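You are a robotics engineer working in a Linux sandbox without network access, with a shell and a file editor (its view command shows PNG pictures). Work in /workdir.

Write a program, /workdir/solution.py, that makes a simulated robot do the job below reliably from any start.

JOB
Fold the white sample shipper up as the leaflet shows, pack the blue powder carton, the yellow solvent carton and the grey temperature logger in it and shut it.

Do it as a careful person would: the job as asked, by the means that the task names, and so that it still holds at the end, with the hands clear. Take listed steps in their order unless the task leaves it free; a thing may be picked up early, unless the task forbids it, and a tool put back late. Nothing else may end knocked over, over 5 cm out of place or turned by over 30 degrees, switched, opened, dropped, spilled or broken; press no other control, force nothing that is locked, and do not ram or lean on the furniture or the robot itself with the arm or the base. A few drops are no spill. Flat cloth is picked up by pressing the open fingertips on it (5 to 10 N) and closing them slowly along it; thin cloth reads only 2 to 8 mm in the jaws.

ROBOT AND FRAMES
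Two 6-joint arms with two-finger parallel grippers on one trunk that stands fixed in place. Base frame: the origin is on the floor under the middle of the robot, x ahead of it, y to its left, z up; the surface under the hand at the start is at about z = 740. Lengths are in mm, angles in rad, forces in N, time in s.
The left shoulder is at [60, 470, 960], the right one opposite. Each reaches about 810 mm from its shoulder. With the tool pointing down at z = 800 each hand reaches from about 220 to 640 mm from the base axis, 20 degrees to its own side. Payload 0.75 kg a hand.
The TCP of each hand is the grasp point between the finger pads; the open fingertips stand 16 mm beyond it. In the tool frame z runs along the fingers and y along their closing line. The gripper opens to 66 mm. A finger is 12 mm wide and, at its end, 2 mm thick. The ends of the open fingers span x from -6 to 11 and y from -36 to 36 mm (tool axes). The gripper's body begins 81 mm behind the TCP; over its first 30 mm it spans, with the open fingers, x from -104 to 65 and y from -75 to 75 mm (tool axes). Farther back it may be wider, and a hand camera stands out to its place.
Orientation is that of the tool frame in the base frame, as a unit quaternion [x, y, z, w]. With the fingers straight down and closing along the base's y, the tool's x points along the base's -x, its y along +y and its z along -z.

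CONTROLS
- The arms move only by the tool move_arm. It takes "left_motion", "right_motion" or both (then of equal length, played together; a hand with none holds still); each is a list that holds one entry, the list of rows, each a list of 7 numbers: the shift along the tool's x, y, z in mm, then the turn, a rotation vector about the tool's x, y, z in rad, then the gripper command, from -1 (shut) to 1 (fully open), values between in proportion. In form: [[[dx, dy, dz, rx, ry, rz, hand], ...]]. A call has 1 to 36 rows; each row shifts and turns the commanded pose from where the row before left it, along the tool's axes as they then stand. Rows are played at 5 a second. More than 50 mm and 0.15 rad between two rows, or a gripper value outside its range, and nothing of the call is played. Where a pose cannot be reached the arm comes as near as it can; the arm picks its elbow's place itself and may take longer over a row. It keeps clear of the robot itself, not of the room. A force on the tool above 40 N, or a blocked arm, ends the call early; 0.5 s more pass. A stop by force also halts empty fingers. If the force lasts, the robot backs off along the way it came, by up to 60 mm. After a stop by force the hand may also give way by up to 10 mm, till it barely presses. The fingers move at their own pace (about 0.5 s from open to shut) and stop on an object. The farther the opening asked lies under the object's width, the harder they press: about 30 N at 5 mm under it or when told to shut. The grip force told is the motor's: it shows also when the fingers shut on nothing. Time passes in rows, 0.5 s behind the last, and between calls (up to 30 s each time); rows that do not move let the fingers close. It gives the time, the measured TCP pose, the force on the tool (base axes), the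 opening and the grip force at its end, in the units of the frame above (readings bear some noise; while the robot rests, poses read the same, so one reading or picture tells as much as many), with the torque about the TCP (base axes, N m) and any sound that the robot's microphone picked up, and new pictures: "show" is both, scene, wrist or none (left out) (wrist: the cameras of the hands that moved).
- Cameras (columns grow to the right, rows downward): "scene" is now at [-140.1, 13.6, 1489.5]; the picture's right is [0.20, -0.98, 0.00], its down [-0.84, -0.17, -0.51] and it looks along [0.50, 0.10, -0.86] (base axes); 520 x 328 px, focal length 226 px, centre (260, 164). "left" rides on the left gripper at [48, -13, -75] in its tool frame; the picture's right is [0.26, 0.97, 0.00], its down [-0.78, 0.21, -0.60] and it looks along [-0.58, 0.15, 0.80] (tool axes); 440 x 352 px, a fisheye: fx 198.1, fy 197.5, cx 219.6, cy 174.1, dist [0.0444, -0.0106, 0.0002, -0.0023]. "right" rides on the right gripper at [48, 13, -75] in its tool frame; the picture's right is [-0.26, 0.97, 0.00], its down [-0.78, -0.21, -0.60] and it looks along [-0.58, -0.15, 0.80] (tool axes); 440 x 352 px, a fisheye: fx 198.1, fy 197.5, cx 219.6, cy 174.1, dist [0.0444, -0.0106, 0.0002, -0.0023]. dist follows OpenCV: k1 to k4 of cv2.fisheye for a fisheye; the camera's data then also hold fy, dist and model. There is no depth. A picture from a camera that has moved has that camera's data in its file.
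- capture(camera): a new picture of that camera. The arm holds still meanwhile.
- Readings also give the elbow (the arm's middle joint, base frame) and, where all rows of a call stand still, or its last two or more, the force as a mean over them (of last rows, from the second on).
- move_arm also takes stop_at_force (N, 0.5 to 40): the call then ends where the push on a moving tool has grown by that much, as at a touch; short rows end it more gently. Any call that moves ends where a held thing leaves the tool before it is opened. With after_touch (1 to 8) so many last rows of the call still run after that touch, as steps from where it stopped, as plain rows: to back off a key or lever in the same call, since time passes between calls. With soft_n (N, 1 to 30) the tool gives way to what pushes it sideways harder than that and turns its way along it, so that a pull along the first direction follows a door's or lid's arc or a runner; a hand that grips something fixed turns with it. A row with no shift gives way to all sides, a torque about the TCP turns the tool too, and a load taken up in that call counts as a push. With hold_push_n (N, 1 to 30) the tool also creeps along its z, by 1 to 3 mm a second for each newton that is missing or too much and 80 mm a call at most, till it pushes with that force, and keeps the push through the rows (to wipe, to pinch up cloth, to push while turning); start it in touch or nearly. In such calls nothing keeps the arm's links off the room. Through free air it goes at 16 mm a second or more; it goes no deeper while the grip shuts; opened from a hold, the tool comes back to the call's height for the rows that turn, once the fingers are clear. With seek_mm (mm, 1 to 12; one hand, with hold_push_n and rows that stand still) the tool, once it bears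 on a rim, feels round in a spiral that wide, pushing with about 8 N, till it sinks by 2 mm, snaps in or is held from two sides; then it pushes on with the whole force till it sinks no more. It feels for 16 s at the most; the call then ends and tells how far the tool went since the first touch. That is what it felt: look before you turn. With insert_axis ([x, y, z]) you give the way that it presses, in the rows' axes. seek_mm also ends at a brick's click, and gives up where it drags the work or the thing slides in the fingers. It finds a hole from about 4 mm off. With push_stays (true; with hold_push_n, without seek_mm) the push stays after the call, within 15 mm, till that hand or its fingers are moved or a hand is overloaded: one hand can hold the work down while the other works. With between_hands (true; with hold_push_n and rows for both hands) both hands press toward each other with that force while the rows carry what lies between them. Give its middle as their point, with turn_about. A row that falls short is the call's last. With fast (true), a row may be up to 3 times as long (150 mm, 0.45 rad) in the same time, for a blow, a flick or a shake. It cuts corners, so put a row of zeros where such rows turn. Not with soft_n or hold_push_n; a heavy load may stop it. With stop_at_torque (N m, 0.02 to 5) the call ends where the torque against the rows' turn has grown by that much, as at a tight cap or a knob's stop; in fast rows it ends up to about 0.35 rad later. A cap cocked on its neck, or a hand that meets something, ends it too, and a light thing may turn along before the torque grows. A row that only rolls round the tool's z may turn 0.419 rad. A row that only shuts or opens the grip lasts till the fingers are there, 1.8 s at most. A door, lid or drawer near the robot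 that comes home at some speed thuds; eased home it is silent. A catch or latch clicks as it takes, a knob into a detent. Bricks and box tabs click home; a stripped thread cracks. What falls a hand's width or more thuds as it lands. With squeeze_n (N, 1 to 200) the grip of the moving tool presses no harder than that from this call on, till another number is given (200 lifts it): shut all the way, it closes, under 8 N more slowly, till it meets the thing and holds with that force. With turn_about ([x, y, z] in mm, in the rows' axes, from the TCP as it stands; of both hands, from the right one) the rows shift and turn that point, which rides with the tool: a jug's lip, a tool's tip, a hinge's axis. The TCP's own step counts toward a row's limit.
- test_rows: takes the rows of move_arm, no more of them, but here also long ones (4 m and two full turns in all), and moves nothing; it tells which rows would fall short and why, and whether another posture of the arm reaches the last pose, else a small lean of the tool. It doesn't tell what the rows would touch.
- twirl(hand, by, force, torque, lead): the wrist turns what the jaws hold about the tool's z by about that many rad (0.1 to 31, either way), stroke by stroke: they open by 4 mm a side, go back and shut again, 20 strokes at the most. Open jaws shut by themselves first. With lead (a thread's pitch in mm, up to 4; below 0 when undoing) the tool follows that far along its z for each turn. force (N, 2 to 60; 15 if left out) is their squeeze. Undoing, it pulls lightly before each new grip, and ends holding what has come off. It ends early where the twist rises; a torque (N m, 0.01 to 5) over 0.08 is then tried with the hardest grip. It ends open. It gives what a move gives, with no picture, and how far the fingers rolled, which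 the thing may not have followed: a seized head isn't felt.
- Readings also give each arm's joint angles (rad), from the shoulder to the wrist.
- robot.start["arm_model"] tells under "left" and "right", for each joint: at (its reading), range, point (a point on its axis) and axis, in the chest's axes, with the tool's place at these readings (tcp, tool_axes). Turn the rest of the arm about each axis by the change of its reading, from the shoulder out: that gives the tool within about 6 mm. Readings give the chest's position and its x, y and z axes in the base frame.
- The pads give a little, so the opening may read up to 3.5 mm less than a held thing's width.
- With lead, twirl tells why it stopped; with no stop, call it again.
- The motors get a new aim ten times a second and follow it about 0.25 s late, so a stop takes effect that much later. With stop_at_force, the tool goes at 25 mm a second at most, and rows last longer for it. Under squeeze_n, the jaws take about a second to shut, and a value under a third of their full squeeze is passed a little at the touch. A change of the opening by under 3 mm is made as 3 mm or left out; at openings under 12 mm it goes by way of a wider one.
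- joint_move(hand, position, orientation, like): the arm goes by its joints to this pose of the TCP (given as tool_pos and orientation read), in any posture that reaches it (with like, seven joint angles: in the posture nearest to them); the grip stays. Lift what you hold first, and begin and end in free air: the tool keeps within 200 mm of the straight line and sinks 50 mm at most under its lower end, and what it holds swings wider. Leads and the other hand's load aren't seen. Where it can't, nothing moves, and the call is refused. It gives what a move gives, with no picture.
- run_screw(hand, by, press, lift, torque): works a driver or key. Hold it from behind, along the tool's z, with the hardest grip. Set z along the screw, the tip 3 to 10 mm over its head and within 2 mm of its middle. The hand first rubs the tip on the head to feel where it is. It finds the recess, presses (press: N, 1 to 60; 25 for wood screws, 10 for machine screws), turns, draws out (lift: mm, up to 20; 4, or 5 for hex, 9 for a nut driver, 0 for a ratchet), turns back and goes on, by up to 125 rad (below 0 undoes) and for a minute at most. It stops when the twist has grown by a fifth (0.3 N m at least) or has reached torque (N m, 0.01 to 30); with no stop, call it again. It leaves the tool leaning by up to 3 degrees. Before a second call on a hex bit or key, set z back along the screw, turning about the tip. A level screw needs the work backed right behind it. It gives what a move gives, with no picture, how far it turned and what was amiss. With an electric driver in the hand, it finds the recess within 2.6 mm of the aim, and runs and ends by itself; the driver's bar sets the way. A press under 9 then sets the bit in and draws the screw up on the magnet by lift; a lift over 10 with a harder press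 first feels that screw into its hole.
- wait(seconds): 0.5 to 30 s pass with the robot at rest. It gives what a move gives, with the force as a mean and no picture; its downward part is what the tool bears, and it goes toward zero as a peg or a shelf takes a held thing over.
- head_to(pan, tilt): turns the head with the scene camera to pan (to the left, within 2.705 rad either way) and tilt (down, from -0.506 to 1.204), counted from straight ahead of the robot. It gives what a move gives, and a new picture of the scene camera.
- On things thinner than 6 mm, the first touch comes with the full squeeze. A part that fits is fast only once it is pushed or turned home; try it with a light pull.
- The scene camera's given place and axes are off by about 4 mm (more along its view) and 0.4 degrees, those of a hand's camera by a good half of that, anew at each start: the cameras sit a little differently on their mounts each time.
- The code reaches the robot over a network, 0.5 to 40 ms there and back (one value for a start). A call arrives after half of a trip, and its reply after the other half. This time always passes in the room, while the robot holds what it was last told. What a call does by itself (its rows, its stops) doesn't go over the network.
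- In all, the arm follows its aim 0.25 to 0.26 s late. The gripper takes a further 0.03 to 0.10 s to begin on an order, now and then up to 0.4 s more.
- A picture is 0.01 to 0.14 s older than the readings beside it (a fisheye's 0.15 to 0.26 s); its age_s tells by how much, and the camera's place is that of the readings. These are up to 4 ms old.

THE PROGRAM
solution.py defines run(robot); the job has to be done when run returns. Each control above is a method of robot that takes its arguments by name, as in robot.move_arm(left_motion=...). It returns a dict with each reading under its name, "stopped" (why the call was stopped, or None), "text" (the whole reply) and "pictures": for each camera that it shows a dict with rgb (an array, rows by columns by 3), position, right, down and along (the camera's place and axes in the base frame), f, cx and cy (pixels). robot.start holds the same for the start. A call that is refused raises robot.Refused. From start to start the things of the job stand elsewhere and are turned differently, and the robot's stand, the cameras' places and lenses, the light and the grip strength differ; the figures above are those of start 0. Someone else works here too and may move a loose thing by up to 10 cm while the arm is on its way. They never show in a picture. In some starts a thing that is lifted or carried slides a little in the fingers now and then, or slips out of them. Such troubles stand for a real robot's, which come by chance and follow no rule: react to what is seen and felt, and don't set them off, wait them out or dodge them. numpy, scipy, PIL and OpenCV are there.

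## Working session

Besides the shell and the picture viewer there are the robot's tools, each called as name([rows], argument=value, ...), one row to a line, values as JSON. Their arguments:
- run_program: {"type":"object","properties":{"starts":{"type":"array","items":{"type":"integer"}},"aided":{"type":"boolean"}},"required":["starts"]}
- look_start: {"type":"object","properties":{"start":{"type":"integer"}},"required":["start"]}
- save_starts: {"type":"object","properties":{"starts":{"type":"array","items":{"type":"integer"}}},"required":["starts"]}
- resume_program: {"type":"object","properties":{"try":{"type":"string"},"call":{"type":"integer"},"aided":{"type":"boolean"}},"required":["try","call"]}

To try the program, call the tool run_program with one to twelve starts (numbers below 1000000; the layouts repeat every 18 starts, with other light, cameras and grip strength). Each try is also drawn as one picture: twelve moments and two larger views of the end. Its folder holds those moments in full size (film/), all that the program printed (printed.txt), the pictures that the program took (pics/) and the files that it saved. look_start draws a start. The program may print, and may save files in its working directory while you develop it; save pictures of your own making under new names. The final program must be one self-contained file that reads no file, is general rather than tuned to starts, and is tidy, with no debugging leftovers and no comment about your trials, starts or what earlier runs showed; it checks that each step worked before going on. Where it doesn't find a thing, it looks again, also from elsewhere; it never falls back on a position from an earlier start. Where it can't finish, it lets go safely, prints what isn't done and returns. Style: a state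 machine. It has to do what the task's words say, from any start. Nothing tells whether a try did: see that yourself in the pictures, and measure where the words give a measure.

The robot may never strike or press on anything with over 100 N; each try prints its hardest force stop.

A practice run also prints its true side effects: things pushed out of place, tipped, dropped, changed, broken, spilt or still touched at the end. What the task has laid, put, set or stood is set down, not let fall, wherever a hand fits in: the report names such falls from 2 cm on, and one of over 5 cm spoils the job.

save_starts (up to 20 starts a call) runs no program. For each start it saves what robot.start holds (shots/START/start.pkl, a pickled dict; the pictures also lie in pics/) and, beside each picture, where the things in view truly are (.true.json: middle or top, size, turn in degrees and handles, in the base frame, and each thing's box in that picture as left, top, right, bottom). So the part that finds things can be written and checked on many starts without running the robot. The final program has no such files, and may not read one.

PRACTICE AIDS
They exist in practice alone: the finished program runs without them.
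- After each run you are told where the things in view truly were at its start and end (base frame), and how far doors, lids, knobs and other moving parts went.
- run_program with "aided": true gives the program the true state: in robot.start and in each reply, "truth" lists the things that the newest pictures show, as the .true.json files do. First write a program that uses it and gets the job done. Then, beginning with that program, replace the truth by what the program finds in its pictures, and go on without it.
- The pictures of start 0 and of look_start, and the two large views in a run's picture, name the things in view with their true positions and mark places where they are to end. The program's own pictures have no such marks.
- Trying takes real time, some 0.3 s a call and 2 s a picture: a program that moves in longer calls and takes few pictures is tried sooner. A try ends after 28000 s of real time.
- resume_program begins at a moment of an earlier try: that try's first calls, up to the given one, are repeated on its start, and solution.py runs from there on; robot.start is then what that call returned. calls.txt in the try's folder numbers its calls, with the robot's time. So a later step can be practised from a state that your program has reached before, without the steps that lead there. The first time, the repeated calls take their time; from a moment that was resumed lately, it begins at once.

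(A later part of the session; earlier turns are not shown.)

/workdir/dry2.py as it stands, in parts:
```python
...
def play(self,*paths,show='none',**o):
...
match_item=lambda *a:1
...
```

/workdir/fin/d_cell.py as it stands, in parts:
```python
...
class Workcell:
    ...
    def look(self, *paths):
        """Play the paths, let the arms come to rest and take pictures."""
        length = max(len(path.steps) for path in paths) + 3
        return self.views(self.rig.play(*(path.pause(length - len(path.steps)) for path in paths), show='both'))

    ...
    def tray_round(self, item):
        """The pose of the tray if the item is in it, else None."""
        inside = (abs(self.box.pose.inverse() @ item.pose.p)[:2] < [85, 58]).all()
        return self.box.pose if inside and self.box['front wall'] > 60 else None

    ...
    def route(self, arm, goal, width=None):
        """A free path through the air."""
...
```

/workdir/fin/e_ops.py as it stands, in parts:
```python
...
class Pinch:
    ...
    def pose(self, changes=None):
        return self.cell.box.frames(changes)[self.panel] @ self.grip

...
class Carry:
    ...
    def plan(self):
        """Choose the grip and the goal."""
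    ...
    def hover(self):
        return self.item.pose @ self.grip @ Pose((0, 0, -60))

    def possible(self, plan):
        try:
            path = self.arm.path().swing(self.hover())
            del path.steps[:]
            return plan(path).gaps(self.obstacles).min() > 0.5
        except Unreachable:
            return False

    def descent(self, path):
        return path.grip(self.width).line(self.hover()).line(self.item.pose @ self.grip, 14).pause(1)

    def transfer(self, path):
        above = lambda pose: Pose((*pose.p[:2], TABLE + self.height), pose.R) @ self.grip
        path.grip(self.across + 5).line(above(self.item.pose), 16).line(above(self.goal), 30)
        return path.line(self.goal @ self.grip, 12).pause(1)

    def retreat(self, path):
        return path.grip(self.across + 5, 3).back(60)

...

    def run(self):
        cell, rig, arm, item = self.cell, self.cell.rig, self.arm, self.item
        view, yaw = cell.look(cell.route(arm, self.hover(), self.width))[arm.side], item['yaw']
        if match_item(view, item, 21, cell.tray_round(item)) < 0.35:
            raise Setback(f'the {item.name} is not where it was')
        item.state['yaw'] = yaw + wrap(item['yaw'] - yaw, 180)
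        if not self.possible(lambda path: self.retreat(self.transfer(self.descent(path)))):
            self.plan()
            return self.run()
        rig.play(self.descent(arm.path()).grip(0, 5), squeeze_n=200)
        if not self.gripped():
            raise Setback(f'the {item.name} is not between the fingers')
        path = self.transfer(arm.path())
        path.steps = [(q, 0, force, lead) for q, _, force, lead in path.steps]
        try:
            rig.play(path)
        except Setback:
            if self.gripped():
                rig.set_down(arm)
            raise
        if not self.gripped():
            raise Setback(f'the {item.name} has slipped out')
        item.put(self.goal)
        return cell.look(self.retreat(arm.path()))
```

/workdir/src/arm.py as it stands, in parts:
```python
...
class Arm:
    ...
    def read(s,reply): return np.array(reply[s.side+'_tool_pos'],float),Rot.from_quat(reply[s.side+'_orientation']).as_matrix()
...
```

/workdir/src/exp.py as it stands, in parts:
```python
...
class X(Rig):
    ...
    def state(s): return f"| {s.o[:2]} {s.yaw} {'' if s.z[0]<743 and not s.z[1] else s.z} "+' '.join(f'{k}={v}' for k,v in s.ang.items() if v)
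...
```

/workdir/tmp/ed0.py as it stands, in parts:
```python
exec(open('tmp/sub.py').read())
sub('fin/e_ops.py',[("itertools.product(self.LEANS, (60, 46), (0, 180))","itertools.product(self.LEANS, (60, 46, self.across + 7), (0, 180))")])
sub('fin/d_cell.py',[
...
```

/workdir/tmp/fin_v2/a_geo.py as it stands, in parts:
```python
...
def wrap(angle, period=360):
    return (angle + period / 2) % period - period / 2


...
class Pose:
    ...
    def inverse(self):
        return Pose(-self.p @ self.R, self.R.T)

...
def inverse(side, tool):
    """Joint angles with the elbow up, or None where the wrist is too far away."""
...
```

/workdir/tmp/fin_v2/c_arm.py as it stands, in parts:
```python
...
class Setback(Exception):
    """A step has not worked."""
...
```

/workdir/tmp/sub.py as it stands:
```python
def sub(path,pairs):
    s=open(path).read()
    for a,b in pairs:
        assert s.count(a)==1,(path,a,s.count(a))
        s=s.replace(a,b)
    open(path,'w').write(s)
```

```bash
cd /workdir && cat fin/b_vis.py
```

```text
# ---------------------------------------------------------------------------- pictures

BRIGHT, DIM, DARK = 2, 1, 0
MAP_STEP = 4.0
MAP_X, MAP_Y = np.arange(40, 960, MAP_STEP), np.arange(-640, 760, MAP_STEP)
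MAP_POINTS = np.stack([*np.meshgrid(MAP_X, MAP_Y, indexing='ij'), np.full((len(MAP_X), len(MAP_Y)), TABLE)], -1)


def sample(image, pixels):
    """Bilinear lookup at (column, row) positions; zero outside the image."""
    flat = pixels.reshape(len(pixels), -1, 2).astype(np.float32)
    return cv2.remap(image, flat[..., 0], flat[..., 1], cv2.INTER_LINEAR).reshape(pixels.shape[:-1] + image.shape[2:])


def map_pixels(points):
    return (points[..., 1::-1] - [MAP_Y[0], MAP_X[0]]) / MAP_STEP


def ramp(values, low, high):
    return np.clip((values - low) / (high - low), 0, 1).astype(np.float32)


def picture_pose(picture):
    axes = np.array([picture['right'], picture['down'], picture['along']], float).T
    return Pose(picture['position'], Rotation.from_matrix(axes).as_matrix())


class View:
    """One picture, with soft masks for the teal table, white card, grey things, and blue and yellow print.

    `brink` is the x of the table's front edge; nearer things are seen against the floor or the robot.
    """

    def __init__(self, camera, picture, mount, brink):
        self.camera, self.brink = camera, brink
        self.focal = np.array([picture['f'], picture.get('fy', picture['f'])])
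        self.centre = np.array([picture['cx'], picture['cy']]) - (0 if 'dist' in picture else 0.5)
        self.fisheye = picture.get('dist')
        self.read = self.pose = picture_pose(picture)
        self.joints = None if mount is None else inverse(camera, self.read @ mount.inverse())
        self.jitter = np.zeros(6)
        self.rgb = np.asarray(picture['rgb'], np.float32)
        self.light = self.rgb @ np.float32([0.6, 0.2, 0.2])
        self._classify()

    def _classify(self):
        smooth = cv2.GaussianBlur(self.rgb, (0, 0), 0.5 if self.fisheye is None else 1.0) + 4
        red, green, blue = np.moveaxis(smooth, -1, 0)
        cyan, cold = np.log(green / red), np.log(blue / green)
        likely = (cyan > 0.17) & (cyan < 0.9) & (abs(cold) < 0.25) & (green > 50)
        on_work_area = self.project(MAP_POINTS[60:140, 95:280].reshape(-1, 3)).round().astype(int)
        on_work_area = on_work_area[((on_work_area >= 0) & (on_work_area < red.shape[::-1])).all(1)]
        area = np.zeros(red.shape, np.uint8)
        area[on_work_area[:, 1], on_work_area[:, 0]] = 1
        likely &= cv2.dilate(area, np.ones((5, 5), np.uint8)) > 0
        if likely.sum() < 300:
            self.table = self.card = self.grey = self.blue = self.yellow = np.zeros(red.shape, np.float32)
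            return
        likely &= green > 0.65 * np.percentile(green[likely], 80)
        colour = np.median(smooth[likely], axis=0)
        tint = np.log(colour[1] / colour[0])
        cyan, cold = cyan / tint, cold - np.log(colour[2] / colour[1])
        cold *= 1 + 1.5 * ramp(blue, 225, 255) * (cold > 0)
        self.blue = ramp(cold, 0.12, 0.25) * ramp(blue / colour[2], 0.5, 0.7)
        self.yellow = ramp(-cold, 0.25, 0.5) * ramp(red / colour[0], 0.8, 1.2)
        self.table = ramp(cyan, 0.5, 0.8) * ramp(abs(cold), 0.2, 0.1) * ramp(green / colour[1], 0.4, 0.55)
        self.card = ramp(cyan, 0.7, 0.45) * ramp(red / colour[0], 1.1, 1.4)
        self.grey = ramp(cyan, 0.7, 0.45) * ramp(red / colour[0], 0.85, 1.15)

    def project(self, points):
        local = (points - self.pose.p) @ self.pose.R
        across = np.hypot(local[..., 0], local[..., 1]) + 1e-9
        angle = np.minimum(np.arctan2(across, local[..., 2]), 1.45)
        if self.fisheye is None:
            radius = np.tan(angle)
        else:
            radius = angle * np.polyval([*self.fisheye[::-1], 1], angle ** 2)
        return self.centre + self.focal * local[..., :2] * (radius / across)[..., None]

    def from_above(self, mask):
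        """A mask laid out on the table's plane."""
        return sample(mask, self.project(MAP_POINTS))

    def shadow(self, points, height=TABLE):
        """Where points appear to lie on a level plane."""
        rays = points - self.pose.p
        return self.pose.p + rays * (height - self.pose.p[2]) / np.minimum(rays[..., 2:], -1)


def face_light(frame, eye):
    """How bright the face of a panel that the eye sees should be, and whether that is its inner face."""
    inner = (eye - frame.p) @ frame.R[:, 2] > 0
    rising = frame.R[2, 2] if inner else -frame.R[2, 2]
    return (BRIGHT if rising > 0.5 else DIM if inner and rising > -0.35 else DARK), inner


def first_hit(body, frames, eye, points):
    """Along the rays through the points: how far the first panel lies (1 at the point), and its light."""
    depth, light = np.full(len(points), np.inf), np.full(len(points), DARK)
    for panel, (mask, corner) in body.stencils.items():
        shade, inner = face_light(frames[panel], eye)
        origin, rays = frames[panel].inverse() @ eye, (points - eye) @ frames[panel].R
        reach = (body.thickness * inner - origin[2]) / np.where(abs(rays[:, 2]) < 1e-6, 1e-6, rays[:, 2])
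        spots = np.clip(origin[:2] + rays[:, :2] * reach[:, None] - corner, -9, 999)
        hit = (sample(mask, spots) > 0.3) & (reach > 0) & (reach < depth)
        depth[hit], light[hit] = reach[hit], shade
    return depth, light


class Outline:
    """Points on a body's visible edges in a view, each with the way from bright to dark in the picture."""

    def __init__(self, view, body, changes=None):
        frames, eye = body.frames(changes), view.pose.p
        parts = []
        for index, (panel, (rim, ways, cut)) in enumerate(body.rims.items()):
            frame = frames[panel]
            shade, inner = face_light(frame, eye)
            near, far = (frame @ (rim + UP * body.thickness * top) for top in (inner, not inner))
            parts.append((near, far, ways @ frame.R.T, np.cross(ways, UP) @ frame.R.T, cut,
                          np.full(len(rim), shade), np.full(len(rim), index)))
        near, far, ways, outs, cut, shade, panels = (np.concatenate(column) for column in zip(*parts))
        sideways = unit(np.cross(near - eye, ways))
        sideways *= np.sign((sideways * outs).sum(1))[:, None]
        pixel = np.linalg.norm(near - eye, axis=1) / view.focal[0]
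        rim_width = np.maximum(((far - near) * sideways).sum(1), 0) / pixel
        step = sideways * pixel[:, None]
        seen = first_hit(body, frames, eye, near - outs)[0] > 0.99
        depth, inside = first_hit(body, frames, eye, near - 2 * step)
        seen &= np.isfinite(depth) & (depth > 0.95) & (inside >= shade) & (pixel > 0.2)
        depth, outside = first_hit(body, frames, eye, near + (rim_width[:, None] + 2) * step)
        seen &= depth > 0.97
        free = np.isinf(depth)
        falling = (shade > DARK) & ((outside == DARK) | (cut & (rim_width > 2)))
        rising = (shade == DARK) & (outside == BRIGHT) & cut
        points = near + step * (rim_width * rising)[:, None]
        pixels = view.project(points)
        along = unit(view.project(points + ways) - pixels)
        across = np.stack([along[:, 1], -along[:, 0]], 1)
        across *= (np.sign(((view.project(points + step) - pixels) * across).sum(1)) * (1 - 2 * rising))[:, None]
        keep = seen & (falling | rising) & ((pixels > 3) & (pixels < np.array(view.rgb.shape[1::-1]) - 4)).all(1)
        self.points, self.pixels, self.across, self.panels = points[keep], pixels[keep], across[keep], panels[keep]
        self.free, self.rim_width = free[keep], rim_width[keep]
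        self.over_brink = view.shadow(self.points)[:, 0] < view.brink + 12

    def backdrop(self, view, pixels):
        """How much the pixels that belong to each point look like what lies behind the body there."""
        return np.where(self.over_brink[:, None], 1 - sample(view.card, pixels), sample(view.table, pixels))

    def find_edges(self, view, reach):
        """How far from each point the bright card ends, and where such an edge shows at all."""
        steps = np.arange(-reach - 3, reach + 3.1, 0.5)
        line = self.pixels[:, None] + steps[:, None] * self.across[:, None]
        along = self.across[:, None, ::-1] * [1, -1]
        before, light, after = (sample(view.light, line + shift * along) for shift in (-1, 0, 1))
        light = (before + 2 * light + after) / 4
        drop, sideways = light[:, 4:-8] - light[:, 8:-4], abs(before - after)[:, 6:-6]
        beyond = self.backdrop(view, line[:, 6:-6] + (self.rim_width[:, None, None] + 2.5) * self.across[:, None])
        valid = np.where(self.free[:, None], beyond > 0.5, reach <= 3) & (sample(view.card, line[:, 3:-9]) > 0.5)
        merit = drop * valid * (drop > 2 * sideways) * (1 - 0.5 * (steps[6:-6] / (reach + 1)) ** 2)
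        best = np.clip(merit.argmax(1), 1, merit.shape[1] - 2)
        rows = np.arange(len(best))
        before, peak, after = (drop[rows, best + k] for k in (-1, 0, 1))
        found = (merit[rows, best] > 15) & (peak >= 0.9 * np.maximum(before, after))
        fine = np.clip(0.5 * (before - after) / np.minimum(before - 2 * peak + after, -1e-3), -1, 1)
        return steps[6:-6][best] + 0.5 * fine, found

    def agreement(self, view):
        """Counts of free edge points with card inside and none outside, and with table on both sides."""
        if not self.free.any():
            return 0.0, 0.0
        gap = 1.5 if view.fisheye is None else 4
        inner, outer = self.pixels - gap * self.across, self.pixels + (gap + self.rim_width[:, None]) * self.across
        return (sample(view.card, inner) @ (self.backdrop(view, outer[:, None])[:, 0] * self.free),
                sample(view.table, inner) @ (sample(view.table, outer) * self.free))


class Eyes:
    """Fits bodies to pictures, and learns how the joints and cameras are off their readings.

    The errors of a camera are six joint offsets, its shift and turn on the mount, and the
    number of pixels by which bright card bleeds over an edge.
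    """

    HAND_DOUBT = [1.2, 1.2, 1.2, 1.8, 1.8, 1.8, 1.5, 1.5, 3.0, 0.25, 0.25, 0.25, 0.4]
    SCENE_DOUBT = [1e-3] * 6 + [4, 4, 6, 0.4, 0.4, 0.4, 0.3]
    JITTER = np.array([0.5, 0.5, 0.5, 0.12, 0.12, 0.12])
    BLOCKS = {'left': slice(0, 13), 'right': slice(13, 26), 'scene': slice(26, 39)}

    def __init__(self, start):
        self.errors, self.brink = np.zeros(39), 0.0
        self.cov = np.diag(np.square(2 * self.HAND_DOUBT + self.SCENE_DOUBT))
        self.mounts = {side: read_tool(start, side).inverse() @ picture_pose(start['pictures'][side]) for side in SIGN}

    def joint_offsets(self, side):
        return self.errors[self.BLOCKS[side]][:6].copy()

    def view(self, camera, picture):
        view = View(camera, picture, self.mounts.get(camera), self.brink)
        self._place(view, self.errors)
        return view

    def _place(self, view, errors):
        """Set the view's pose, and give the camera's twist for each error and each jitter."""
        own, pose, twists = errors[self.BLOCKS[view.camera]], view.read, np.zeros((18, 6))
        if view.joints is not None:
            tool, axes, origins = chain(view.camera, view.joints + own[:6])
            pose = tool @ self.mounts[view.camera]
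            twists[:6] = np.hstack([np.cross(origins, axes), axes]) * RAD
        pose = pose @ Pose(own[6:9], rot(own[9:12]))
        view.pose = Pose(pose.p + view.jitter[:3], rot(view.jitter[3:]) @ pose.R)
        for first, axes in ((6, pose.R.T), (12, np.eye(3))):
            twists[first:first + 3, :3] = axes
            twists[first + 3:first + 6] = np.hstack([np.cross(view.pose.p, axes), axes]) * RAD
        return twists

    @staticmethod
    def _body_slopes(body, wrenches, panels):
        """How the outline's points move outward with each entry of the body's state."""
        frames = body.frames()
        turn = lambda point, axis: wrenches @ np.r_[np.cross(point, axis), axis] * RAD
        slopes = [wrenches[:, 0], wrenches[:, 1], turn(body.pose.p, UP)]
        for hinge in body.hinges:
            point, axis = body.crease(hinge)
            carried = np.array([body.carries(hinge, panel) for panel in body.panels])
            slopes.append(turn(frames[hinge] @ point, frames[hinge].R @ axis) * carried[panels])
        return np.stack(slopes, 1)

    def fit(self, body, views, reaches=(10, 6, 3, 2, 2), learn=False):
        """Adjust the body's state to the edges in the views, and count the edge points that match.

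        With `learn`, the errors of joints and cameras found on the way are kept.
        """
        keys, size = list(body.state), len(body.state)
        prior = np.r_[self.errors, [body[key] for key in keys], np.zeros(6 * len(views))]
        guess = np.r_[prior[:39 + size], np.ravel([view.jitter for view in views])]
        stiffness = np.diag(np.r_[np.ones(39), list(body.doubt.values()), np.tile(self.JITTER, len(views))] ** -2.0)
        stiffness[:39, :39] = np.linalg.inv(self.cov)
        for reach in reaches:
            rows, misses, noise, spread = [np.zeros((0, len(guess)))], [[]], [[]], [[]]
            for number, view in enumerate(views):
                twists = self._place(view, guess)
                outline = Outline(view, body)
                if not len(outline.points):
                    continue
                pixels = max(1.5, reach / 2) if view.fisheye is None else reach
                offsets, found = outline.find_edges(view, pixels)
                points, across = outline.points[found], outline.across[found]
                slope = np.stack([((view.project(points + step) - outline.pixels[found]) * across).sum(1)
                                  for step in np.eye(3) * 0.1], 1) / 0.1
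                wrenches = np.hstack([slope, np.cross(points, slope)])
                block, own = self.BLOCKS[view.camera], 39 + size + 6 * number
                row = np.zeros((len(points), len(guess)))
                row[:, block] = np.c_[-wrenches @ twists[:12].T, np.ones(len(points))]
                row[:, 39:39 + size] = self._body_slopes(body, wrenches, outline.panels[found])
                row[:, own:own + 6] = -wrenches @ twists[12:].T
                rows.append(row)
                misses.append(offsets[found] - guess[block][12])
                noise.append(np.hypot(0.6, 0.8 * np.linalg.norm(slope, axis=1)))
                spread.append(np.full(len(points), pixels / 4))
            rows, misses, noise, spread = (np.concatenate(part) for part in (rows, misses, noise, spread))
            step = np.zeros(len(guess))
            for tolerance in (3, 1.5, 1, 1):
                weight = 1 / (1 + ((misses - rows @ step) / (tolerance * np.maximum(spread, noise / 2))) ** 2) / noise ** 2
                normal = stiffness + rows.T @ (rows * weight[:, None])
                step = np.linalg.solve(normal, rows.T @ (weight * misses) + stiffness @ (prior - guess))
            guess += step
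            body.state.update(zip(keys, guess[39:]))
            for view, jitter in zip(views, guess[39 + size:].reshape(-1, 6)):
                view.jitter = jitter.copy()
        cov = np.linalg.inv(normal)
        body.doubt.update(zip(keys, np.sqrt(np.diag(cov)[39:])))
        for view in views:
            self._place(view, guess)
        if learn:
            self.errors, self.cov = guess[:39], cov[:39, :39]
        return int((abs(misses - rows @ step) < noise).sum())

    def learn_height(self, side, slopes, miss):
        """Take in that a fingertip which touches a known surface reads `miss` too low."""
        row = np.zeros(39)
        row[self.BLOCKS[side]][:6] = slopes
        gain = self.cov @ row / (row @ self.cov @ row + 0.7 ** 2)
        self.errors = self.errors + gain * miss
        self.cov = self.cov - np.outer(gain, row @ self.cov)


def search(view, body, yaws, shifts):
    """Score the body's silhouette for these yaws and shifts on the table; best (score, x, y, yaw) first."""
    card, table = (cv2.GaussianBlur(view.from_above(mask), (0, 0), 0.8) for mask in (view.card, view.table))
    results = []
    for yaw in yaws:
        outline = Outline(view, body, {'yaw': yaw})
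        chosen = np.flatnonzero(outline.free)[::2]
        if len(chosen) < 5:
            continue
        spots = view.shadow(outline.points[chosen])
        ahead = np.stack([((view.project(spots + step) - outline.pixels[chosen]) * outline.across[chosen]).sum(1)
                          for step in np.eye(3)], 1) * [1, 1, 0]
        inner, outer = (map_pixels(spots + way * 8 * unit(ahead)) + shifts[:, None, ::-1] / MAP_STEP for way in (-1, 1))
        scores = (sample(card, inner) * sample(table, outer) - 0.7 * sample(table, inner)).sum(1)
        results.append((scores.max(), *(shifts[scores.argmax()] + [body['x'], body['y']]), yaw))
    return sorted(results, reverse=True)


def align(view, body):
    """Shift a hand camera's view so that it roughly agrees with the body; tell whether it shows the body."""
    found = search(view, body, body['yaw'] + np.arange(-8, 9, 2), grid(48, 4))
    if not found or found[0][0] < 12:
        return False
    _, x, y, yaw = found[0]
    moved = body.pose @ (on_table(x, y, yaw).inverse() @ view.pose.p)
    view.jitter = np.r_[moved - view.pose.p, 0, 0, body['yaw'] - yaw]
    return True


def grid(reach, step):
    line = np.arange(-reach, reach + 0.1, step)
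    return np.array(list(itertools.product(line, line)))


def mask_of(points, margin=0):
    """The convex hull of points as a mask on the map of the table, grown by a margin."""
    mask = np.zeros(MAP_POINTS.shape[:2], np.uint8)
    hull = cv2.convexHull(map_pixels(points).round().astype(np.int32))
    cv2.fillConvexPoly(mask, hull, 1)
    cv2.polylines(mask, [hull], True, 1, 1 + 2 * round(margin / MAP_STEP))
    return mask > 0


def footprint(view, body, margin):
    """The part of the table's map that a body hides."""
    frames = body.frames()
    return np.any([mask_of(view.shadow(frames[panel] @ rim), margin) for panel, (rim, _, _) in body.rims.items()], 0)


def blobs(mask):
    """The connected parts of a mask, largest first."""
    count, labels, stats, _ = cv2.connectedComponentsWithStats(mask.astype(np.uint8))
    return [labels == k for k in sorted(range(1, count), key=lambda k: -stats[k, 4])[:12]]


def grown(mask, cells):
    return cv2.dilate(mask.astype(np.uint8), np.ones((2 * cells + 1,) * 2, np.uint8)) > 0


class Table:
    """The table top as the scene camera shows it, and what stands at its back."""

    def __init__(self, view, blank):
        covered = footprint(view, blank, 8)
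        teal = view.from_above(view.table) > 0.7
        top = blobs(grown(~grown(~teal, 2), 2) | covered)[0]
        self.edge = cv2.convexHull(MAP_POINTS[top & ~covered][:, :2].astype(np.float32))
        self.front = self.edge[:, 0, 0].min()
        white = (view.from_above(view.card) > 0.5) & ~covered & (MAP_POINTS[..., 0] > 480)
        standing = sum((blob for blob in blobs(white) if blob.sum() > 500), np.zeros_like(white)) > 0
        foot = MAP_POINTS[standing & grown(top, 2)][::3]
        self.back = foot[abs(foot[:, 1] - 50) < 250, 0].min(initial=self.front + 420)
        self.wall = (foot[:, None] + np.outer(np.arange(0, 300, 30), [0.15, 0, 1])).reshape(-1, 3)

    def margin(self, point):
        """How far inside the table's visible edge a point lies."""
        return cv2.pointPolygonTest(self.edge, (float(point[0]), float(point[1])), True)


def item_colour(view, name):
    return {'blue carton': view.blue, 'yellow carton': view.yellow}.get(name, view.card)


def closed(image, size):
    return cv2.morphologyEx(image, cv2.MORPH_CLOSE, cv2.getStructuringElement(cv2.MORPH_ELLIPSE, (size, size)))


def item_evidence(view, item, points, tray):
    """How much these points speak for or against an item. In the tray, only colour or print tell it from card."""
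    own, pixels = item_colour(view, item.name), view.project(points)
    others = sum(colour for colour in (view.blue, view.yellow) if colour is not own)
    if tray is None:
        return closed(sample(np.maximum(own, 0.8 * view.grey * (1 - others)) - view.table - others, pixels), 9)
    if item.name == 'logger':
        paper = closed(view.light, 7)
        floor = (abs(tray.inverse() @ points - [0, 3, 0])[..., :2] < [76, 46]).all(-1)
        marks = sample(ramp(1 - view.light / (paper + 10), 0.12, 0.22) * closed(view.grey, 7), pixels) * floor
    else:
        marks = sample(own, pixels)
    return 1.3 * closed(marks, 17) - 2 * closed(sample(others, pixels), 17) - 0.3


def match_item(view, item, reach, tray=None):
    """Set the item to its best place within reach of its present one; give the share of it that shows."""
    step, half = 1.5, 70 + reach
    line = np.arange(-half, half + 0.1, step)
    middle = item.pose @ (UP * item.thickness)
    evidence = item_evidence(view, item, middle + np.stack([*np.meshgrid(line, line), np.zeros((len(line),) * 2)], -1), tray)
    outline = np.array([(x, y, 0) for x, y in item.panels['base'][3]])
    results = []
    for yaw in np.arange(0, 180, 3):
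        top, bottom = (view.shadow(on_table(item['x'], item['y'], yaw) @ (outline + UP * z), middle[2])
                       for z in (item.thickness, 0))
        template = np.zeros((len(line) - 2 * int(reach / step),) * 2, np.float32)
        for corners, weight in ((np.vstack([top, bottom]), 0.3), (top, 1.0)):
            spots = ((corners - middle)[:, :2] / step + (len(template) - 1) / 2) * 8
            cv2.fillConvexPoly(template, cv2.convexHull(spots.astype(np.int32)), weight, shift=3)
        scores = cv2.GaussianBlur(cv2.matchTemplate(evidence, template, cv2.TM_CCORR), (0, 0), 1)
        _, score, _, place = cv2.minMaxLoc(scores)
        results.append((score, *((np.array(place) - (len(scores) - 1) / 2) * step), yaw, score / template.sum()))
    results = np.array(results)
    results[:, 0] += np.roll(results[:, 0], 1) + np.roll(results[:, 0], -1)
    _, dx, dy, yaw, share = results[results[:, 0].argmax()]
    item.state.update(x=item['x'] + dx, y=item['y'] + dy, yaw=yaw)
    return share


def find_item(view, item, table, others):
    """Look for an item anywhere on the table, but not where other bodies are; tell whether it was found."""
    mask = view.from_above(item_colour(view, item.name)) > 0.4
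    if item.name == 'logger':
        mask &= ~grown(view.from_above(np.maximum(view.blue, view.yellow)) > 0.4, 4)
        mask &= ~np.any([footprint(view, body, 6) for body in others], 0)
    teal = view.from_above(view.table)
    best = (0.12, None)
    for blob in blobs(grown(mask, 1)):
        middle = MAP_POINTS[blob].mean(0)
        if 40 < blob.sum() < 600 and table.margin(middle) > -70 and middle[0] < table.back + 40:
            item.state.update(zip('xy', view.shadow(middle, TABLE + item.thickness)))
            share = match_item(view, item, 24)
            surround = teal[footprint(view, item, 28) & ~footprint(view, item, 16)].mean()
            if share > 0.3:
                best = max(best, (share * surround, dict(item.state)), key=lambda entry: entry[0])
    item.state.update(best[1] or {})
    return best[1] is not None
```

```bash
cd /workdir && cat fin/d_cell.py harness.py lg.sh mo.py
```

```text
# ---------------------------------------------------------------------------- looking and moving about

HEAD_PANS, HEAD_TILT = (0.1, -0.3, 0.5), 0.9
POSE_KEYS = ('x', 'y', 'yaw')


def sweep(*hinges):
    """Guesses that take these hinges through all their angles."""
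    return [dict(zip(hinges, angles)) for angles in itertools.product(range(0, 91, 10), repeat=len(hinges))]


class Workcell:
    """What is known of the things on the table, and the looks and moves that all steps share."""

    def __init__(self, robot):
        self.rig = Rig(robot)
        self.left, self.right = self.rig.arms
        self.eyes = Eyes(robot.start)
        self.box = Body('shipper', SHIPPER, CARD)
        self.items = {}
        self.table = None

    def views(self, reply):
        return {camera: self.eyes.view(camera, picture) for camera, picture in reply['pictures'].items()}

    def look(self, *paths):
        """Play the paths, let the arms come to rest and take pictures."""
        length = max(len(path.steps) for path in paths) + 3
        return self.views(self.rig.play(*(path.pause(length - len(path.steps)) for path in paths), show='both'))

    def overview(self, pan=HEAD_PANS[0]):
        return self.views(self.rig.call('head_to', pan=pan, tilt=HEAD_TILT))['scene']

    def vantage_views(self):
        """Views of the table from one place after another."""
        for pan in HEAD_PANS:
            yield self.overview(pan)
        for arm, x in itertools.product(self.rig.arms[::-1], (300, 450)):
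            place = Pose((x, -270 * arm.sign, 960), pointing(110 * -arm.sign))
            view = self.look(self.route(arm, place))[arm.side]
            self.withdraw()
            yield view

    def best_fit(self, views, guesses):
        """Fit the shipper to the views from the likeliest guesses at some of its hinges, and keep the best fit.

        The first guess stands unless another is clearly better. Gives the numbers of edge points
        that speak for the result and against it.
        """
        views, trials = list(views.values()), []
        agreement = lambda box, guess=None: np.sum([Outline(view, box, guess).agreement(view) for view in views], 0)
        others = guesses[1:]
        if len(others) > 3:
            others = sorted(others, key=lambda guess: agreement(self.box, guess) @ [-1, 1])[:3]
        for guess in [guesses[0], *others]:
            box = self.box.copy()
            box.loosen(('x', 'y'), 4)
            box.loosen(['yaw'], 2)
            box.loosen(box.hinges, 0.5)
            box.expect(guess, 6)
            matched, against = self.eyes.fit(box, views), agreement(box)[1]
            trials.append((matched - 2 * against - 14 * bool(trials), matched, against, box))
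        _, matched, against, self.box = max(trials, key=lambda trial: trial[0])
        return matched, against

    def track(self, views, guesses=({},)):
        """Follow the shipper in new views, which have to bear it out."""
        before = self.box
        matched, against = self.best_fit(views, guesses)
        if matched < 25 or against > 6 + matched / 12:
            self.box = before
            raise Setback('the shipper is not as it was expected')

    def find_box(self, views, reach, turn, postures=({},)):
        """Search for the shipper, in each of these postures, within a reach and a turn of where it was expected."""
        guesses = []
        for posture in postures:
            box = self.box.copy()
            box.state.update(posture)
            found = search(views['scene'], box, box['yaw'] + np.arange(-turn, turn + 1, 5), grid(reach, 6))
            if found and found[0][0] >= 10:
                guesses.append({**posture, **dict(zip(POSE_KEYS, found[0][1:]))})
        if not guesses:
            raise Setback('the shipper is not to be seen')
        self.best_fit(views, guesses)

    def inspect(self, postures, *groups):
        """Look at the shipper with every camera, and choose afresh from the postures and each group of guesses.

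        The hands keep clear of the first posture, which is to be the tallest.
        """
        views = {}
        self.box.expect(postures[0], 6)
        for arm in self.rig.arms:
            for pose in self.viewpoints(arm, 1):
                views[arm.side] = self.look(self.route(arm, pose, OPEN))[arm.side]
                self.withdraw()
        views['scene'] = self.overview()
        self.find_box(views, 90, 25, postures)
        for guesses in groups:
            self.best_fit(views, [{hinge: self.box[hinge] for hinge in guesses[0]}, *guesses])
        self.track(views)
        return views

    def find_items(self, names):
        """Find these items on the table, looking from elsewhere if need be; give those that do not show."""
        missing, others = list(names), [self.box]
        for view in self.vantage_views():
            for name in list(missing):
                item = make_item(name)
                if find_item(view, item, self.table, others):
                    self.items[name] = item
                    others.append(item)
                    missing.remove(name)
            if not missing:
                break
        return missing

    def tray_round(self, item):
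        """The pose of the tray if the item is in it, else None."""
        inside = (abs(self.box.pose.inverse() @ item.pose.p)[:2] < [85, 58]).all()
        return self.box.pose if inside and self.box['front wall'] > 60 else None

    def viewpoints(self, arm, count):
        """Poses, as unlike each other as can be, from which a hand's camera sees the blank."""
        middle, mount = self.box.pose @ BLANK_MIDDLE, self.eyes.mounts[arm.side]
        home, obstacles, options = bearing(shoulder(arm.side) - middle), self.obstacles(arm), []
        leans = [(0, 0)] + [25 * level(home + turn)[:2] for turn in (-90, 0, 90, 180)]
        for distance, turn, lean in itertools.product((230, 310, 400, 480), range(-105, 106, 35), leans):
            R = pointing(home + turn, lean)
            pose = Pose(middle - R @ (mount.R[:, 2] * distance + mount.p), R)
            try:
                q = arm.solve(pose)
            except Unreachable:
                continue
            if pose.p[2] > TABLE + 90 and arm.clearance(q, OPEN, obstacles) > 40:
                options.append((distance, q, pose))
        options = [option for option in options if option[0] <= options[min(len(options) - 1, 30)][0]]
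        chosen = options[:1]
        while len(chosen) < min(count, len(options)):
            chosen.append(max(options, key=lambda option: min(
                np.linalg.norm((option[1] - other[1]) * [3, 2, 2, 1, 1, 0.5]) for other in chosen)))
        return [pose for _, _, pose in sorted(chosen, key=lambda option: option[1][5])]

    def calibrate(self, count):
        """Learn the errors of joints and cameras from views of the flat blank."""
        views = []
        for arm in self.rig.arms:
            for pose in self.viewpoints(arm, count):
                reply = self.rig.play(self.route(arm, pose, OPEN).pause(3), show='wrist')
                views.append(self.views(reply)[arm.side])
            self.withdraw()
        before, scene = self.box.pose, self.overview()
        self.track({'scene': scene})
        if max(self.box.pose.distance(before)) > 5:
            raise Setback('the blank has moved')
        views = [view for view in views if align(view, self.box)]
        self.box.expect({key: self.box[key] for key in POSE_KEYS}, 20)
        self.eyes.fit(self.box, [scene] + views, (14, 10, 6, 3, 2, 2), learn=True)
        self.take_offsets()

    def take_offsets(self):
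        for arm in self.rig.arms:
            arm.offsets = self.eyes.joint_offsets(arm.side)

    def feel(self, arm, height, beside=0):
        """Learn from a fingertip that rests on a surface of known height."""
        tool, corners = self.rig.tool(arm), cuboid((0, 10), (beside - 1, beside + 1), (16,))
        lowest = corners[(tool @ corners)[:, 2].argmin()]
        miss = TABLE + height - (tool @ lowest)[2]
        if abs(miss) < 10:
            self.eyes.learn_height(arm.side, arm.jacobian(self.rig.joints(arm), lowest)[2] * RAD, miss)
            self.take_offsets()

    def obstacles(self, arm, besides=None):
        other = self.left if arm is self.right else self.right
        things = [item.points() for name, item in self.items.items() if name != besides]
        raised = self.box.points()
        return np.vstack([other.points(), self.table.wall, raised[raised[:, 2] > TABLE + 6], *things])

    def route(self, arm, goal, width=None):
        """A free path through the air."""
        start, obstacles, best = arm.path().pose, self.obstacles(arm), (0, None)
        width = arm.width if width is None else width
        detours = [[], [goal.shifted(60 * UP)], [start.shifted(60 * UP)], [start.shifted(60 * UP), goal.shifted(60 * UP)],
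                   [Pose(goal @ [0, 0, -70], goal.R)], [start.shifted(130 * UP), goal.shifted(130 * UP)],
                   [arm.rest], [start.shifted(60 * UP), arm.rest, Pose(goal @ [0, 0, -70], goal.R)]]
        at_ends = min(arm.clearance(q, width, obstacles) for q in (arm.q, arm.solve(goal)))
        for detour in detours:
            path = arm.path().grip(width)
            try:
                for pose in detour + [goal]:
                    path.swing(pose)
            except Unreachable:
                continue
            gap = path.gaps(obstacles).min()
            if gap >= min(20, at_ends - 1):
                return path
            best = max(best, (gap, path), key=lambda entry: entry[0])
        if best[1] is None:
            raise Unreachable(f'the {arm.side} hand has no free way to {goal.p.round()}')
        return best[1]

    def withdraw(self):
        """Take both hands to their places of rest."""
        away = [arm for arm in self.rig.arms if max(arm.path().pose.distance(arm.rest)) > 30]
        if away:
            self.rig.play(*(self.route(arm, arm.rest) for arm in away))

    def over(self, point, heading, lean=(0, 0), beside=0):
        """A pose with the fingers down, given in the box frame."""
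        return self.box.pose @ tips_at(point, pointing(heading, lean), beside)

    def hold_down(self, arm, spot, heading, lean, push=20):
        """Press the card on the table with the shut fingertips."""
        at = lambda height: self.over((*spot, height), heading, lean)
        self.track(self.look(self.route(arm, at(70), 0)))
        self.rig.play(arm.path().line(at(15)).line(at(CARD), 6).press(-push * UP), squeeze_n=200)

    def lift_off(self, *arms):
        self.rig.play(*(arm.path().press(NO_FORCE, 2).back(60) for arm in arms))
# ---- practice harness: snapshots, truth against estimates
import pickle, sys, time, traceback
np.set_printoptions(precision=1, suppress=True, linewidth=250, legacy='1.25')
SHORT={'left side':'LS','right side':'RS','left front ear':'LFE','right front ear':'RFE','left back ear':'LBE','right back ear':'RBE','front wall':'FW','wall top':'WT','inner wall':'IW','back wall':'BW','lid':'LID','flap':'FL','left wing':'LW','right wing':'RW'}
TRUE_NAMES={'lid flap':'flap','left lid wing':'left wing','right lid wing':'right wing'}
ITEM_TRUE={'logger':'grey temperature logger','blue carton':'blue powder carton','yellow carton':'yellow solvent carton'}
H=dict(calls=0,truth={},off=np.zeros(2),t0=time.time())
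_print=print
def print(*a,loud=False):
    with open('log.txt','a') as f: _print(*a,file=f)
    t=' '.join(map(str,a))
    if OPT.get('loud') or any(k in t for k in('Setback','SETBACK','END','Not done','heard')): _print(t[:230])
def where(n=2):
    f=sys._getframe(2);out=[]
    while f:
        if f.f_code.co_name[0] not in '<_' and f.f_code.co_name not in('run','look','step','track','play'): out.append(f.f_code.co_name)
        f=f.f_back
    return '.'.join(out[:n][::-1])
_call=Rig.call
def _c(self,name,**kw):
    w=where(3);shown=name=='move_arm' and any(s in w for s in OPT.get('show',()))
    if shown: kw['show']='both'
    H['calls']+=1;r=_call(self,name,**kw)
    for t in r.get('truth',[]): H['truth'][t['name']]=t
    for c,p in r.get('pictures',{}).items():
        pickle.dump({**p,'rgb':cv2.imencode('.png',p['rgb'])[1]},open(f"c{H['calls']}_{c}.pic",'wb'))
    H.setdefault('ring',[]);H['last_reply']={k:v for k,v in r.items() if k not in('pictures','truth')}
    with open('replies.pkl','ab') as f: pickle.dump((H['calls'],name,w,kw,H['last_reply'],r.get('truth')),f)
    for l in r['text'].splitlines():
        if l.startswith('heard'): print(H['calls'],where(),l)
    if shown:
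        b=H['job'].box.pose;A=true_angles();last=H.setdefault('last',{});ch={SHORT[n]:round(a) for n,a in A.items() if n in SHORT and abs(a-last.get(n,0))>1.5};last.update({n:a for n,a in A.items() if n in SHORT and SHORT[n] in ch})
        t=H['truth'].get('white sample shipper',{})
        print(H['calls'],' >',where(2),*[f"{a.side[0]} {b.inverse()@(self.tool(a)@TIP)} F{(b.R.T@self.reply[a.side+'_contact_force']).round()} w{self.opening(a)}" for a in self.arms if a.side+'_motion' in kw],*[f'{v:.0f}' for v in (*t.get('centre',[]),t.get('yaw',0),t.get('tilt',0))],*[f'{k}{v}' for k,v in ch.items()])
    return r
Rig.call=_c
def true_angles():
    return {TRUE_NAMES.get(n[21:],n[21:]):t['now'] for n,t in H['truth'].items() if 'now' in t and n.startswith('white sample shipper')}
def report(cell,full=False):
    b=cell.box;t=H['truth'].get('white sample shipper')
    if t is None: return f"est {b['x']:.0f} {b['y']:.0f} {b['yaw']:.0f} "+' '.join(f'{SHORT[k]}{b[k]:.0f}' for k in SHORT if abs(b[k])>3)
    A=true_angles();last=H.setdefault('last',{});out=[]
    for k,a in A.items():
        if k in SHORT and (abs(a-last.get(k,0))>2.5 or abs(b[k]-a)>4 or full and abs(a)>3): out.append(f'{SHORT[k]}{a:.0f}({b[k]-a:+.0f})');last[k]=a
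    z='' if t['centre'][2]<743 and not t['tilt'] else f" z{t['centre'][2]:.0f} tilt{t['tilt']}"
    return f"at {t['centre'][0]:.0f} {t['centre'][1]:.0f} {t['yaw']:.0f}{z} err {b['x']-t['centre'][0]:.0f} {b['y']-t['centre'][1]:.0f} {wrap(b['yaw']-t['yaw']):.0f} "+' '.join(out)
_fit=Eyes.fit
def _f(self,body,views,*a,**k):
    n=_fit(self,body,views,*a,**k);H.setdefault('fits',[]).append(f"{n}-{sum(Outline(v,body).agreement(v)[1] for v in views):.0f}");return n
Eyes.fit=_f
_track=Workcell.best_fit
def _t(self,views,*a,**k):
    H['fits']=[]
    try: return _track(self,views,*a,**k)
    finally: print(H['calls'],where(),' '.join(H['fits']),report(self))
Workcell.best_fit=_t
_cal=Workcell.calibrate
def _k(self,n):
    _cal(self,n);print(H['calls'],'cal',H['fits'][-1],report(self),self.left.offsets,self.right.offsets)
Workcell.calibrate=_k
_learn=Eyes.learn_height
def _l(self,side,slopes,miss): print(H['calls'],where(),side,'miss %.1f'%miss);_learn(self,side,slopes,miss)
Eyes.learn_height=_l
def item_err(it):
    t=H['truth'].get(ITEM_TRUE[it.name])
    return f"{it.name[:4]} {it['x']:.0f} {it['y']:.0f} {it['yaw']:.0f}"+(f" (err {it['x']-t['centre'][0]:.0f} {it['y']-t['centre'][1]:.0f} {wrap(it['yaw']-t['yaw'],180):.0f}{' TILT %d'%t['tilt'] if t['tilt'] else ''})" if t else '')
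_items=Workcell.find_items
def _i(self,names):
    m=_items(self,names);print(H['calls'],'items',*[item_err(self.items[n]) for n in names if n not in m],'missing'*bool(m),*m);return m
Workcell.find_items=_i
_match=match_item
def match_item(view,item,reach,*a):
    s=_match(view,item,reach,*a)
    if where(1) not in('find_item',) and view.camera!='scene': print(H['calls'],'match %.2f'%s,item_err(item))
    return s
_play=Rig.play
def _p(self,*paths,**k):
    global ROWS_PER_CALL
    ROWS_PER_CALL=OPT.get('split',36) if any(s in where(3) for s in OPT.get('show',())) else 36
    return _play(self,*paths,**k)
Rig.play=_p
class _Pk(pickle.Pickler):
    def persistent_id(s,o):
        if o is H['robot']: return 'robot'
        if isinstance(o,type) and globals().get(o.__name__) is o: return o.__name__
class _Un(pickle.Unpickler):
    def persistent_load(s,k): return H['robot'] if k=='robot' else globals()[k]
class Halt(Exception): pass
def _state(name):
    f=getattr(Job,name)
    def step(self):
        self.rig.reply={k:v for k,v in self.rig.reply.items() if k!='pictures'}
        _Pk(open(f"snap{H['calls']}.pkl",'wb')).dump((self,{k:H[k] for k in('calls','truth')}))
        print(f"== {H['calls']} {self.state.name} t={self.rig.reply['time_s']:.0f} real={time.time()-H['t0']:.0f}")
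        if self.state.name in OPT.get('stop',''): raise Halt
        try: return f(self)
        except Setback as e:
            print(H['calls'],'SETBACK',[(x.name,x.lineno) for x in traceback.extract_tb(e.__traceback__)[1:] if x.name[0]!='_'][:4]);H['sb']=H.get('sb',0)+1
            if H['sb']>OPT.get('setbacks',4): print(e);raise Halt
            raise
    setattr(Job,name,step)
for _n in 'survey calibrate_arms clear place sides front_ears back_ears front_wall lock lid tucks pack shut check'.split(): _state(_n)
def run(robot):
    H['robot']=robot
    if OPT.get('resume'):
        job,h=_Un(open('/workdir/runs/'+OPT['resume']+'.pkl','rb')).load();H.update(h)
    else: job=Job(robot)
    H['job']=job
    if OPT.get('pre'): exec(OPT['pre'])
    try: job.run()
    except Halt: print('halted')
    print('END',f"t={job.rig.reply['time_s']:.0f} real={time.time()-H['t0']:.0f}",report(job,True))
def drops(*parts):
    old=Rig.play;parts=list(parts)
    def play(self,*paths,**kw):
        if sys._getframe(1).f_code.co_name=='run' and len(paths[0].steps)>12 and all(s[1]==0 for s in paths[0].steps) and parts:
            k=parts.pop(0);p=paths[0]
            if k is not None:
                n=int(np.argmin([abs(p.arm.pose_at(s[0]).p[1]-k) for s in p.steps]));q=p.steps[n][0]
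                p.steps=p.steps[:n+1]+[(q,0,NO_FORCE,0)]*2+[(q,46,NO_FORCE,0)]*4;old(self,p,show='both')
                print('dropped',[(t['name'][:6],t['centre'],t['yaw'],t['tilt']) for n,t in H['truth'].items() if n in ITEM_TRUE.values()]);raise Setback('dropped')
        return old(self,*paths,**kw)
    Rig.play=play
#!/bin/bash
# lg.sh RUN STATE [grep -v pattern] : the log of the first visit on
awk -v s="$2" '$1=="=="&&$3==s{c++} c>=1' /workdir/runs/$1/log.txt | grep -v -E "${3:-XXXX}" | sed -E 's/front_wall/fw/; s/ +/ /g; s/\[ /[/g' | cut -c1-170
"""mo.py RUN scale cols 214r 214s ... -> tmp/a.png (pictures saved by the harness, by call number)"""
import sys,cv2,pickle,numpy as np
d=sys.argv[1];k=float(sys.argv[2]);n=int(sys.argv[3]);ims=[]
for f in sys.argv[4:]:
    cam={'r':'right','l':'left','s':'scene','S':'scene'}[f[-1]]
    im=cv2.imdecode(pickle.load(open(f'runs/{d}/c{f[:-1]}_{cam}.pic','rb'))['rgb'],1)[:,:,::-1]
    if f[-1]=='s': im=cv2.resize(im[110:260,195:382],(440,352),interpolation=cv2.INTER_CUBIC)
    elif f[-1]=='S': im=cv2.resize(im[:,55:465],(440,352))
    else: im=im[::-1,::-1]
    im=cv2.resize((255*(im/255.)**.8).astype(np.uint8),None,fx=k,fy=k,interpolation=cv2.INTER_CUBIC);cv2.putText(im,f,(3,14),0,.5,(0,255,255),1);ims.append(im)
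while len(ims)%n: ims.append(ims[0]*0)
cv2.imwrite('tmp/a.png',np.vstack([np.hstack(ims[i:i+n]) for i in range(0,len(ims),n)]))
```

```bash
cd /workdir && cat tmp/sub.py && cat > tmp/ed.py <<'EOF'
exec(open('tmp/sub.py').read())
sub('fin/e_ops.py',[("""    def run(self):
        cell, rig, arm, item = self.cell, self.cell.rig, self.arm, self.item
        view, yaw = cell.look(cell.route(arm, self.hover(), self.width))[arm.side], item['yaw']
        if match_item(view, item, 21, cell.tray_round(item)) < 0.35:
            raise Setback(f'the {item.name} is not where it was')
        item.state['yaw'] = yaw + wrap(item['yaw'] - yaw, 180)
        if not self.possible(lambda path: self.retreat(self.transfer(self.descent(path)))):
            self.plan()
            return self.run()
        rig.play(""","""    def approach(self):
        \"\"\"Bring the hand over the item and, unless the tray's walls hide it, find it again from there.\"\"\"
        cell, arm, item = self.cell, self.arm, self.item
        for _ in range(3):
            view, yaw = cell.look(cell.route(arm, self.hover(), self.width))[arm.side], item['yaw']
            if not cell.in_tray(item) and match_item(view, item, 21) < 0.35:
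                raise Setback(f'the {item.name} is not where it was')
            item.state['yaw'] = yaw + wrap(item['yaw'] - yaw, 180)
            if self.possible(lambda path: self.retreat(self.transfer(self.descent(path)))):
                return
            self.plan()
        raise Setback(f'there is no room to grip the {item.name}')

    def run(self):
        cell, rig, arm, item = self.cell, self.cell.rig, self.arm, self.item
        self.approach()
        rig.play(""")])
sub('fin/d_cell.py',[("""    def tray_round(self, item):
        \"\"\"The pose of the tray if the item is in it, else None.\"\"\"
        inside = (abs(self.box.pose.inverse() @ item.pose.p)[:2] < [85, 58]).all()
        return self.box.pose if inside and self.box['front wall'] > 60 else None
""","""    def in_tray(self, item):
        return self.box['front wall'] > 60 and (abs(self.box.pose.inverse() @ item.pose.p)[:2] < [85, 58]).all()
""")])
EOF
python3 tmp/ed.py && grep -n tray_round fin/*.py mc.py dry2.py harness.py; ./b.sh "resume='053_start10/snap205', setbacks=5, stop='SHUT', pre='drops(-35,None,-160,None,-84)'"
```

```text
def sub(path,pairs):
    s=open(path).read()
    for a,b in pairs:
        assert s.count(a)==1,(path,a,s.count(a))
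        s=s.replace(a,b)
    open(path,'w').write(s)
2164 solution.py
```

resume_program(try="053_start10", call=205, aided=true)

```text
start 10: the program ran to its end; ended at 819 s after 60 calls; force stops 0; side effects: none; picture: runs/059_start10/film.png
truly, at the start (base frame, mm): white sample shipper middle [465.0, 260.0, 741.0], turned -13.0 degrees; blue powder carton middle [433.0, -108.0, 755.0], turned -106.0 degrees; white sample shipper inside top [466.0, 262.0, 743.0], turned -13.0 degrees; yellow solvent carton middle [514.0, -34.0, 755.0], turned -171.0 degrees; grey temperature logger middle [383.0, 52.0, 749.0], turned 150.0 degrees; white sample shipper left side middle [360.0, 284.0, 741.0], turned to 0.0 degrees (shut 90.0, open 0.0); white sample shipper left front ear middle [342.0, 204.0, 741.0], turned to -0.0 degrees (shut 90.0, open 0.0); white sample shipper left back ear middle [378.0, 363.0, 741.0], turned to 0.0 degrees (shut 90.0, open 0.0); white sample shipper inner wall middle [436.0, 134.0, 741.0], turned to 0.0 degrees (shut 90.0, open 0.0); white sample shipper front wall middle [447.0, 182.0, 741.0], turned to -0.0 degrees (shut 90.0, open 0.0); white sample shipper back wall middle [483.0, 339.0, 741.0], turned to -0.0 degrees (shut 90.0, open 0.0); white sample shipper wall top middle [442.0, 157.0, 741.0], turned to -0.0 degrees (shut 90.0, open 0.0); white sample shipper left lid wing middle [406.0, 437.0, 741.0], turned to 0.0 degrees (shut 90.0, open 0.0); white sample shipper lid middle [500.0, 413.0, 741.0], turned to -0.0 degrees (shut 90.0, open 0.0); white sample shipper right side middle [571.0, 236.0, 741.0], turned to 0.0 degrees (shut 90.0, open 0.0); white sample shipper right front ear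 middle [552.0, 156.0, 741.0], turned to -0.0 degrees (shut 90.0, open 0.0)
truly, at the end (base frame, mm): white sample shipper middle [373.0, -30.0, 741.0], turned -1.0 degrees; blue powder carton middle [323.0, -29.0, 758.0], turned -91.0 degrees; white sample shipper inside top [373.0, -28.0, 743.0], turned -1.0 degrees; yellow solvent carton middle [371.0, -26.0, 758.0], turned 89.0 degrees; grey temperature logger middle [503.0, -246.0, 749.0], turned 0.0 degrees; white sample shipper lid flap middle [376.0, 140.0, 858.0], turned to 58.9 degrees (shut 90.0, open 0.0); white sample shipper left lid wing middle [293.0, 96.0, 819.0], turned to 88.1 degrees (shut 90.0, open 0.0); white sample shipper lid middle [376.0, 102.0, 805.0], turned to 0.6 degrees (shut 90.0, open 0.0); white sample shipper wall top middle [371.0, -86.0, 785.0], turned to 87.5 degrees (shut 90.0, open 0.0); white sample shipper right lid wing middle [458.0, 92.0, 819.0], turned to 88.0 degrees (shut 90.0, open 0.0); white sample shipper front wall middle [371.0, -89.0, 763.0], turned to 89.3 degrees (shut 90.0, open 0.0); white sample shipper inner wall middle [371.0, -82.0, 764.0], turned to 91.5 degrees (shut 90.0, open 0.0)
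truly, parts that move: white sample shipper left side turns from 90 (shut) to 0 (open) degrees: 0 at the start, 0 to 89 on the way, 89 at the end; white sample shipper left front ear turns from 90 (shut) to 0 (open) degrees: -0 at the start, -0 to -0 on the way, -0 at the end; white sample shipper left back ear turns from 90 (shut) to 0 (open) degrees: 0 at the start, 0 to 88.8 on the way, 88.8 at the end; white sample shipper inner wall turns from 90 (shut) to 0 (open) degrees: 0 at the start, 0 to 91.5 on the way, 91.5 at the end; white sample shipper front wall turns from 90 (shut) to 0 (open) degrees: -0 at the start, -0 to 89.3 on the way, 89.3 at the end; white sample shipper back wall turns from 90 (shut) to 0 (open) degrees: -0 at the start, -0 to 41.2 on the way, 40.8 at the end; white sample shipper wall top turns from 90 (shut) to 0 (open) degrees: -0 at the start, -0 to 87.5 on the way, 87.5 at the end; white sample shipper left lid wing turns from 90 (shut) to 0 (open) degrees: 0 at the start, 0 to 88.1 on the way, 88.1 at the end
209 SETBACK [('pack', 1922), ('put_in', 1903), ('run', 1530), ('play', 2162)]
Setback while packing the items: dropped.
240 SETBACK [('pack', 1925)]
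Setback while packing the items: there is no room to grip the logger.
246 SETBACK [('pack', 1925)]
Setback while packing the items: there is no room to grip the logger.
252 SETBACK [('pack', 1925)]
Setback while packing the items: there is no room to grip the logger.
258 SETBACK [('pack', 1925)]
Setback while packing the items: there is no room to grip the logger.
265 SETBACK [('pack', 1925)]
END t=819 real=89 at 373 -30 -1 err 1 1 -0 LW88(+1) LBE89(-1) LS89(+1) IW92(+4) BW41(+1) FL59(+1) WT88(-6) LFE90(-8) FW89(+0) RFE90(-4) RW88(+2) RBE89(-1) RS90(-2)
```

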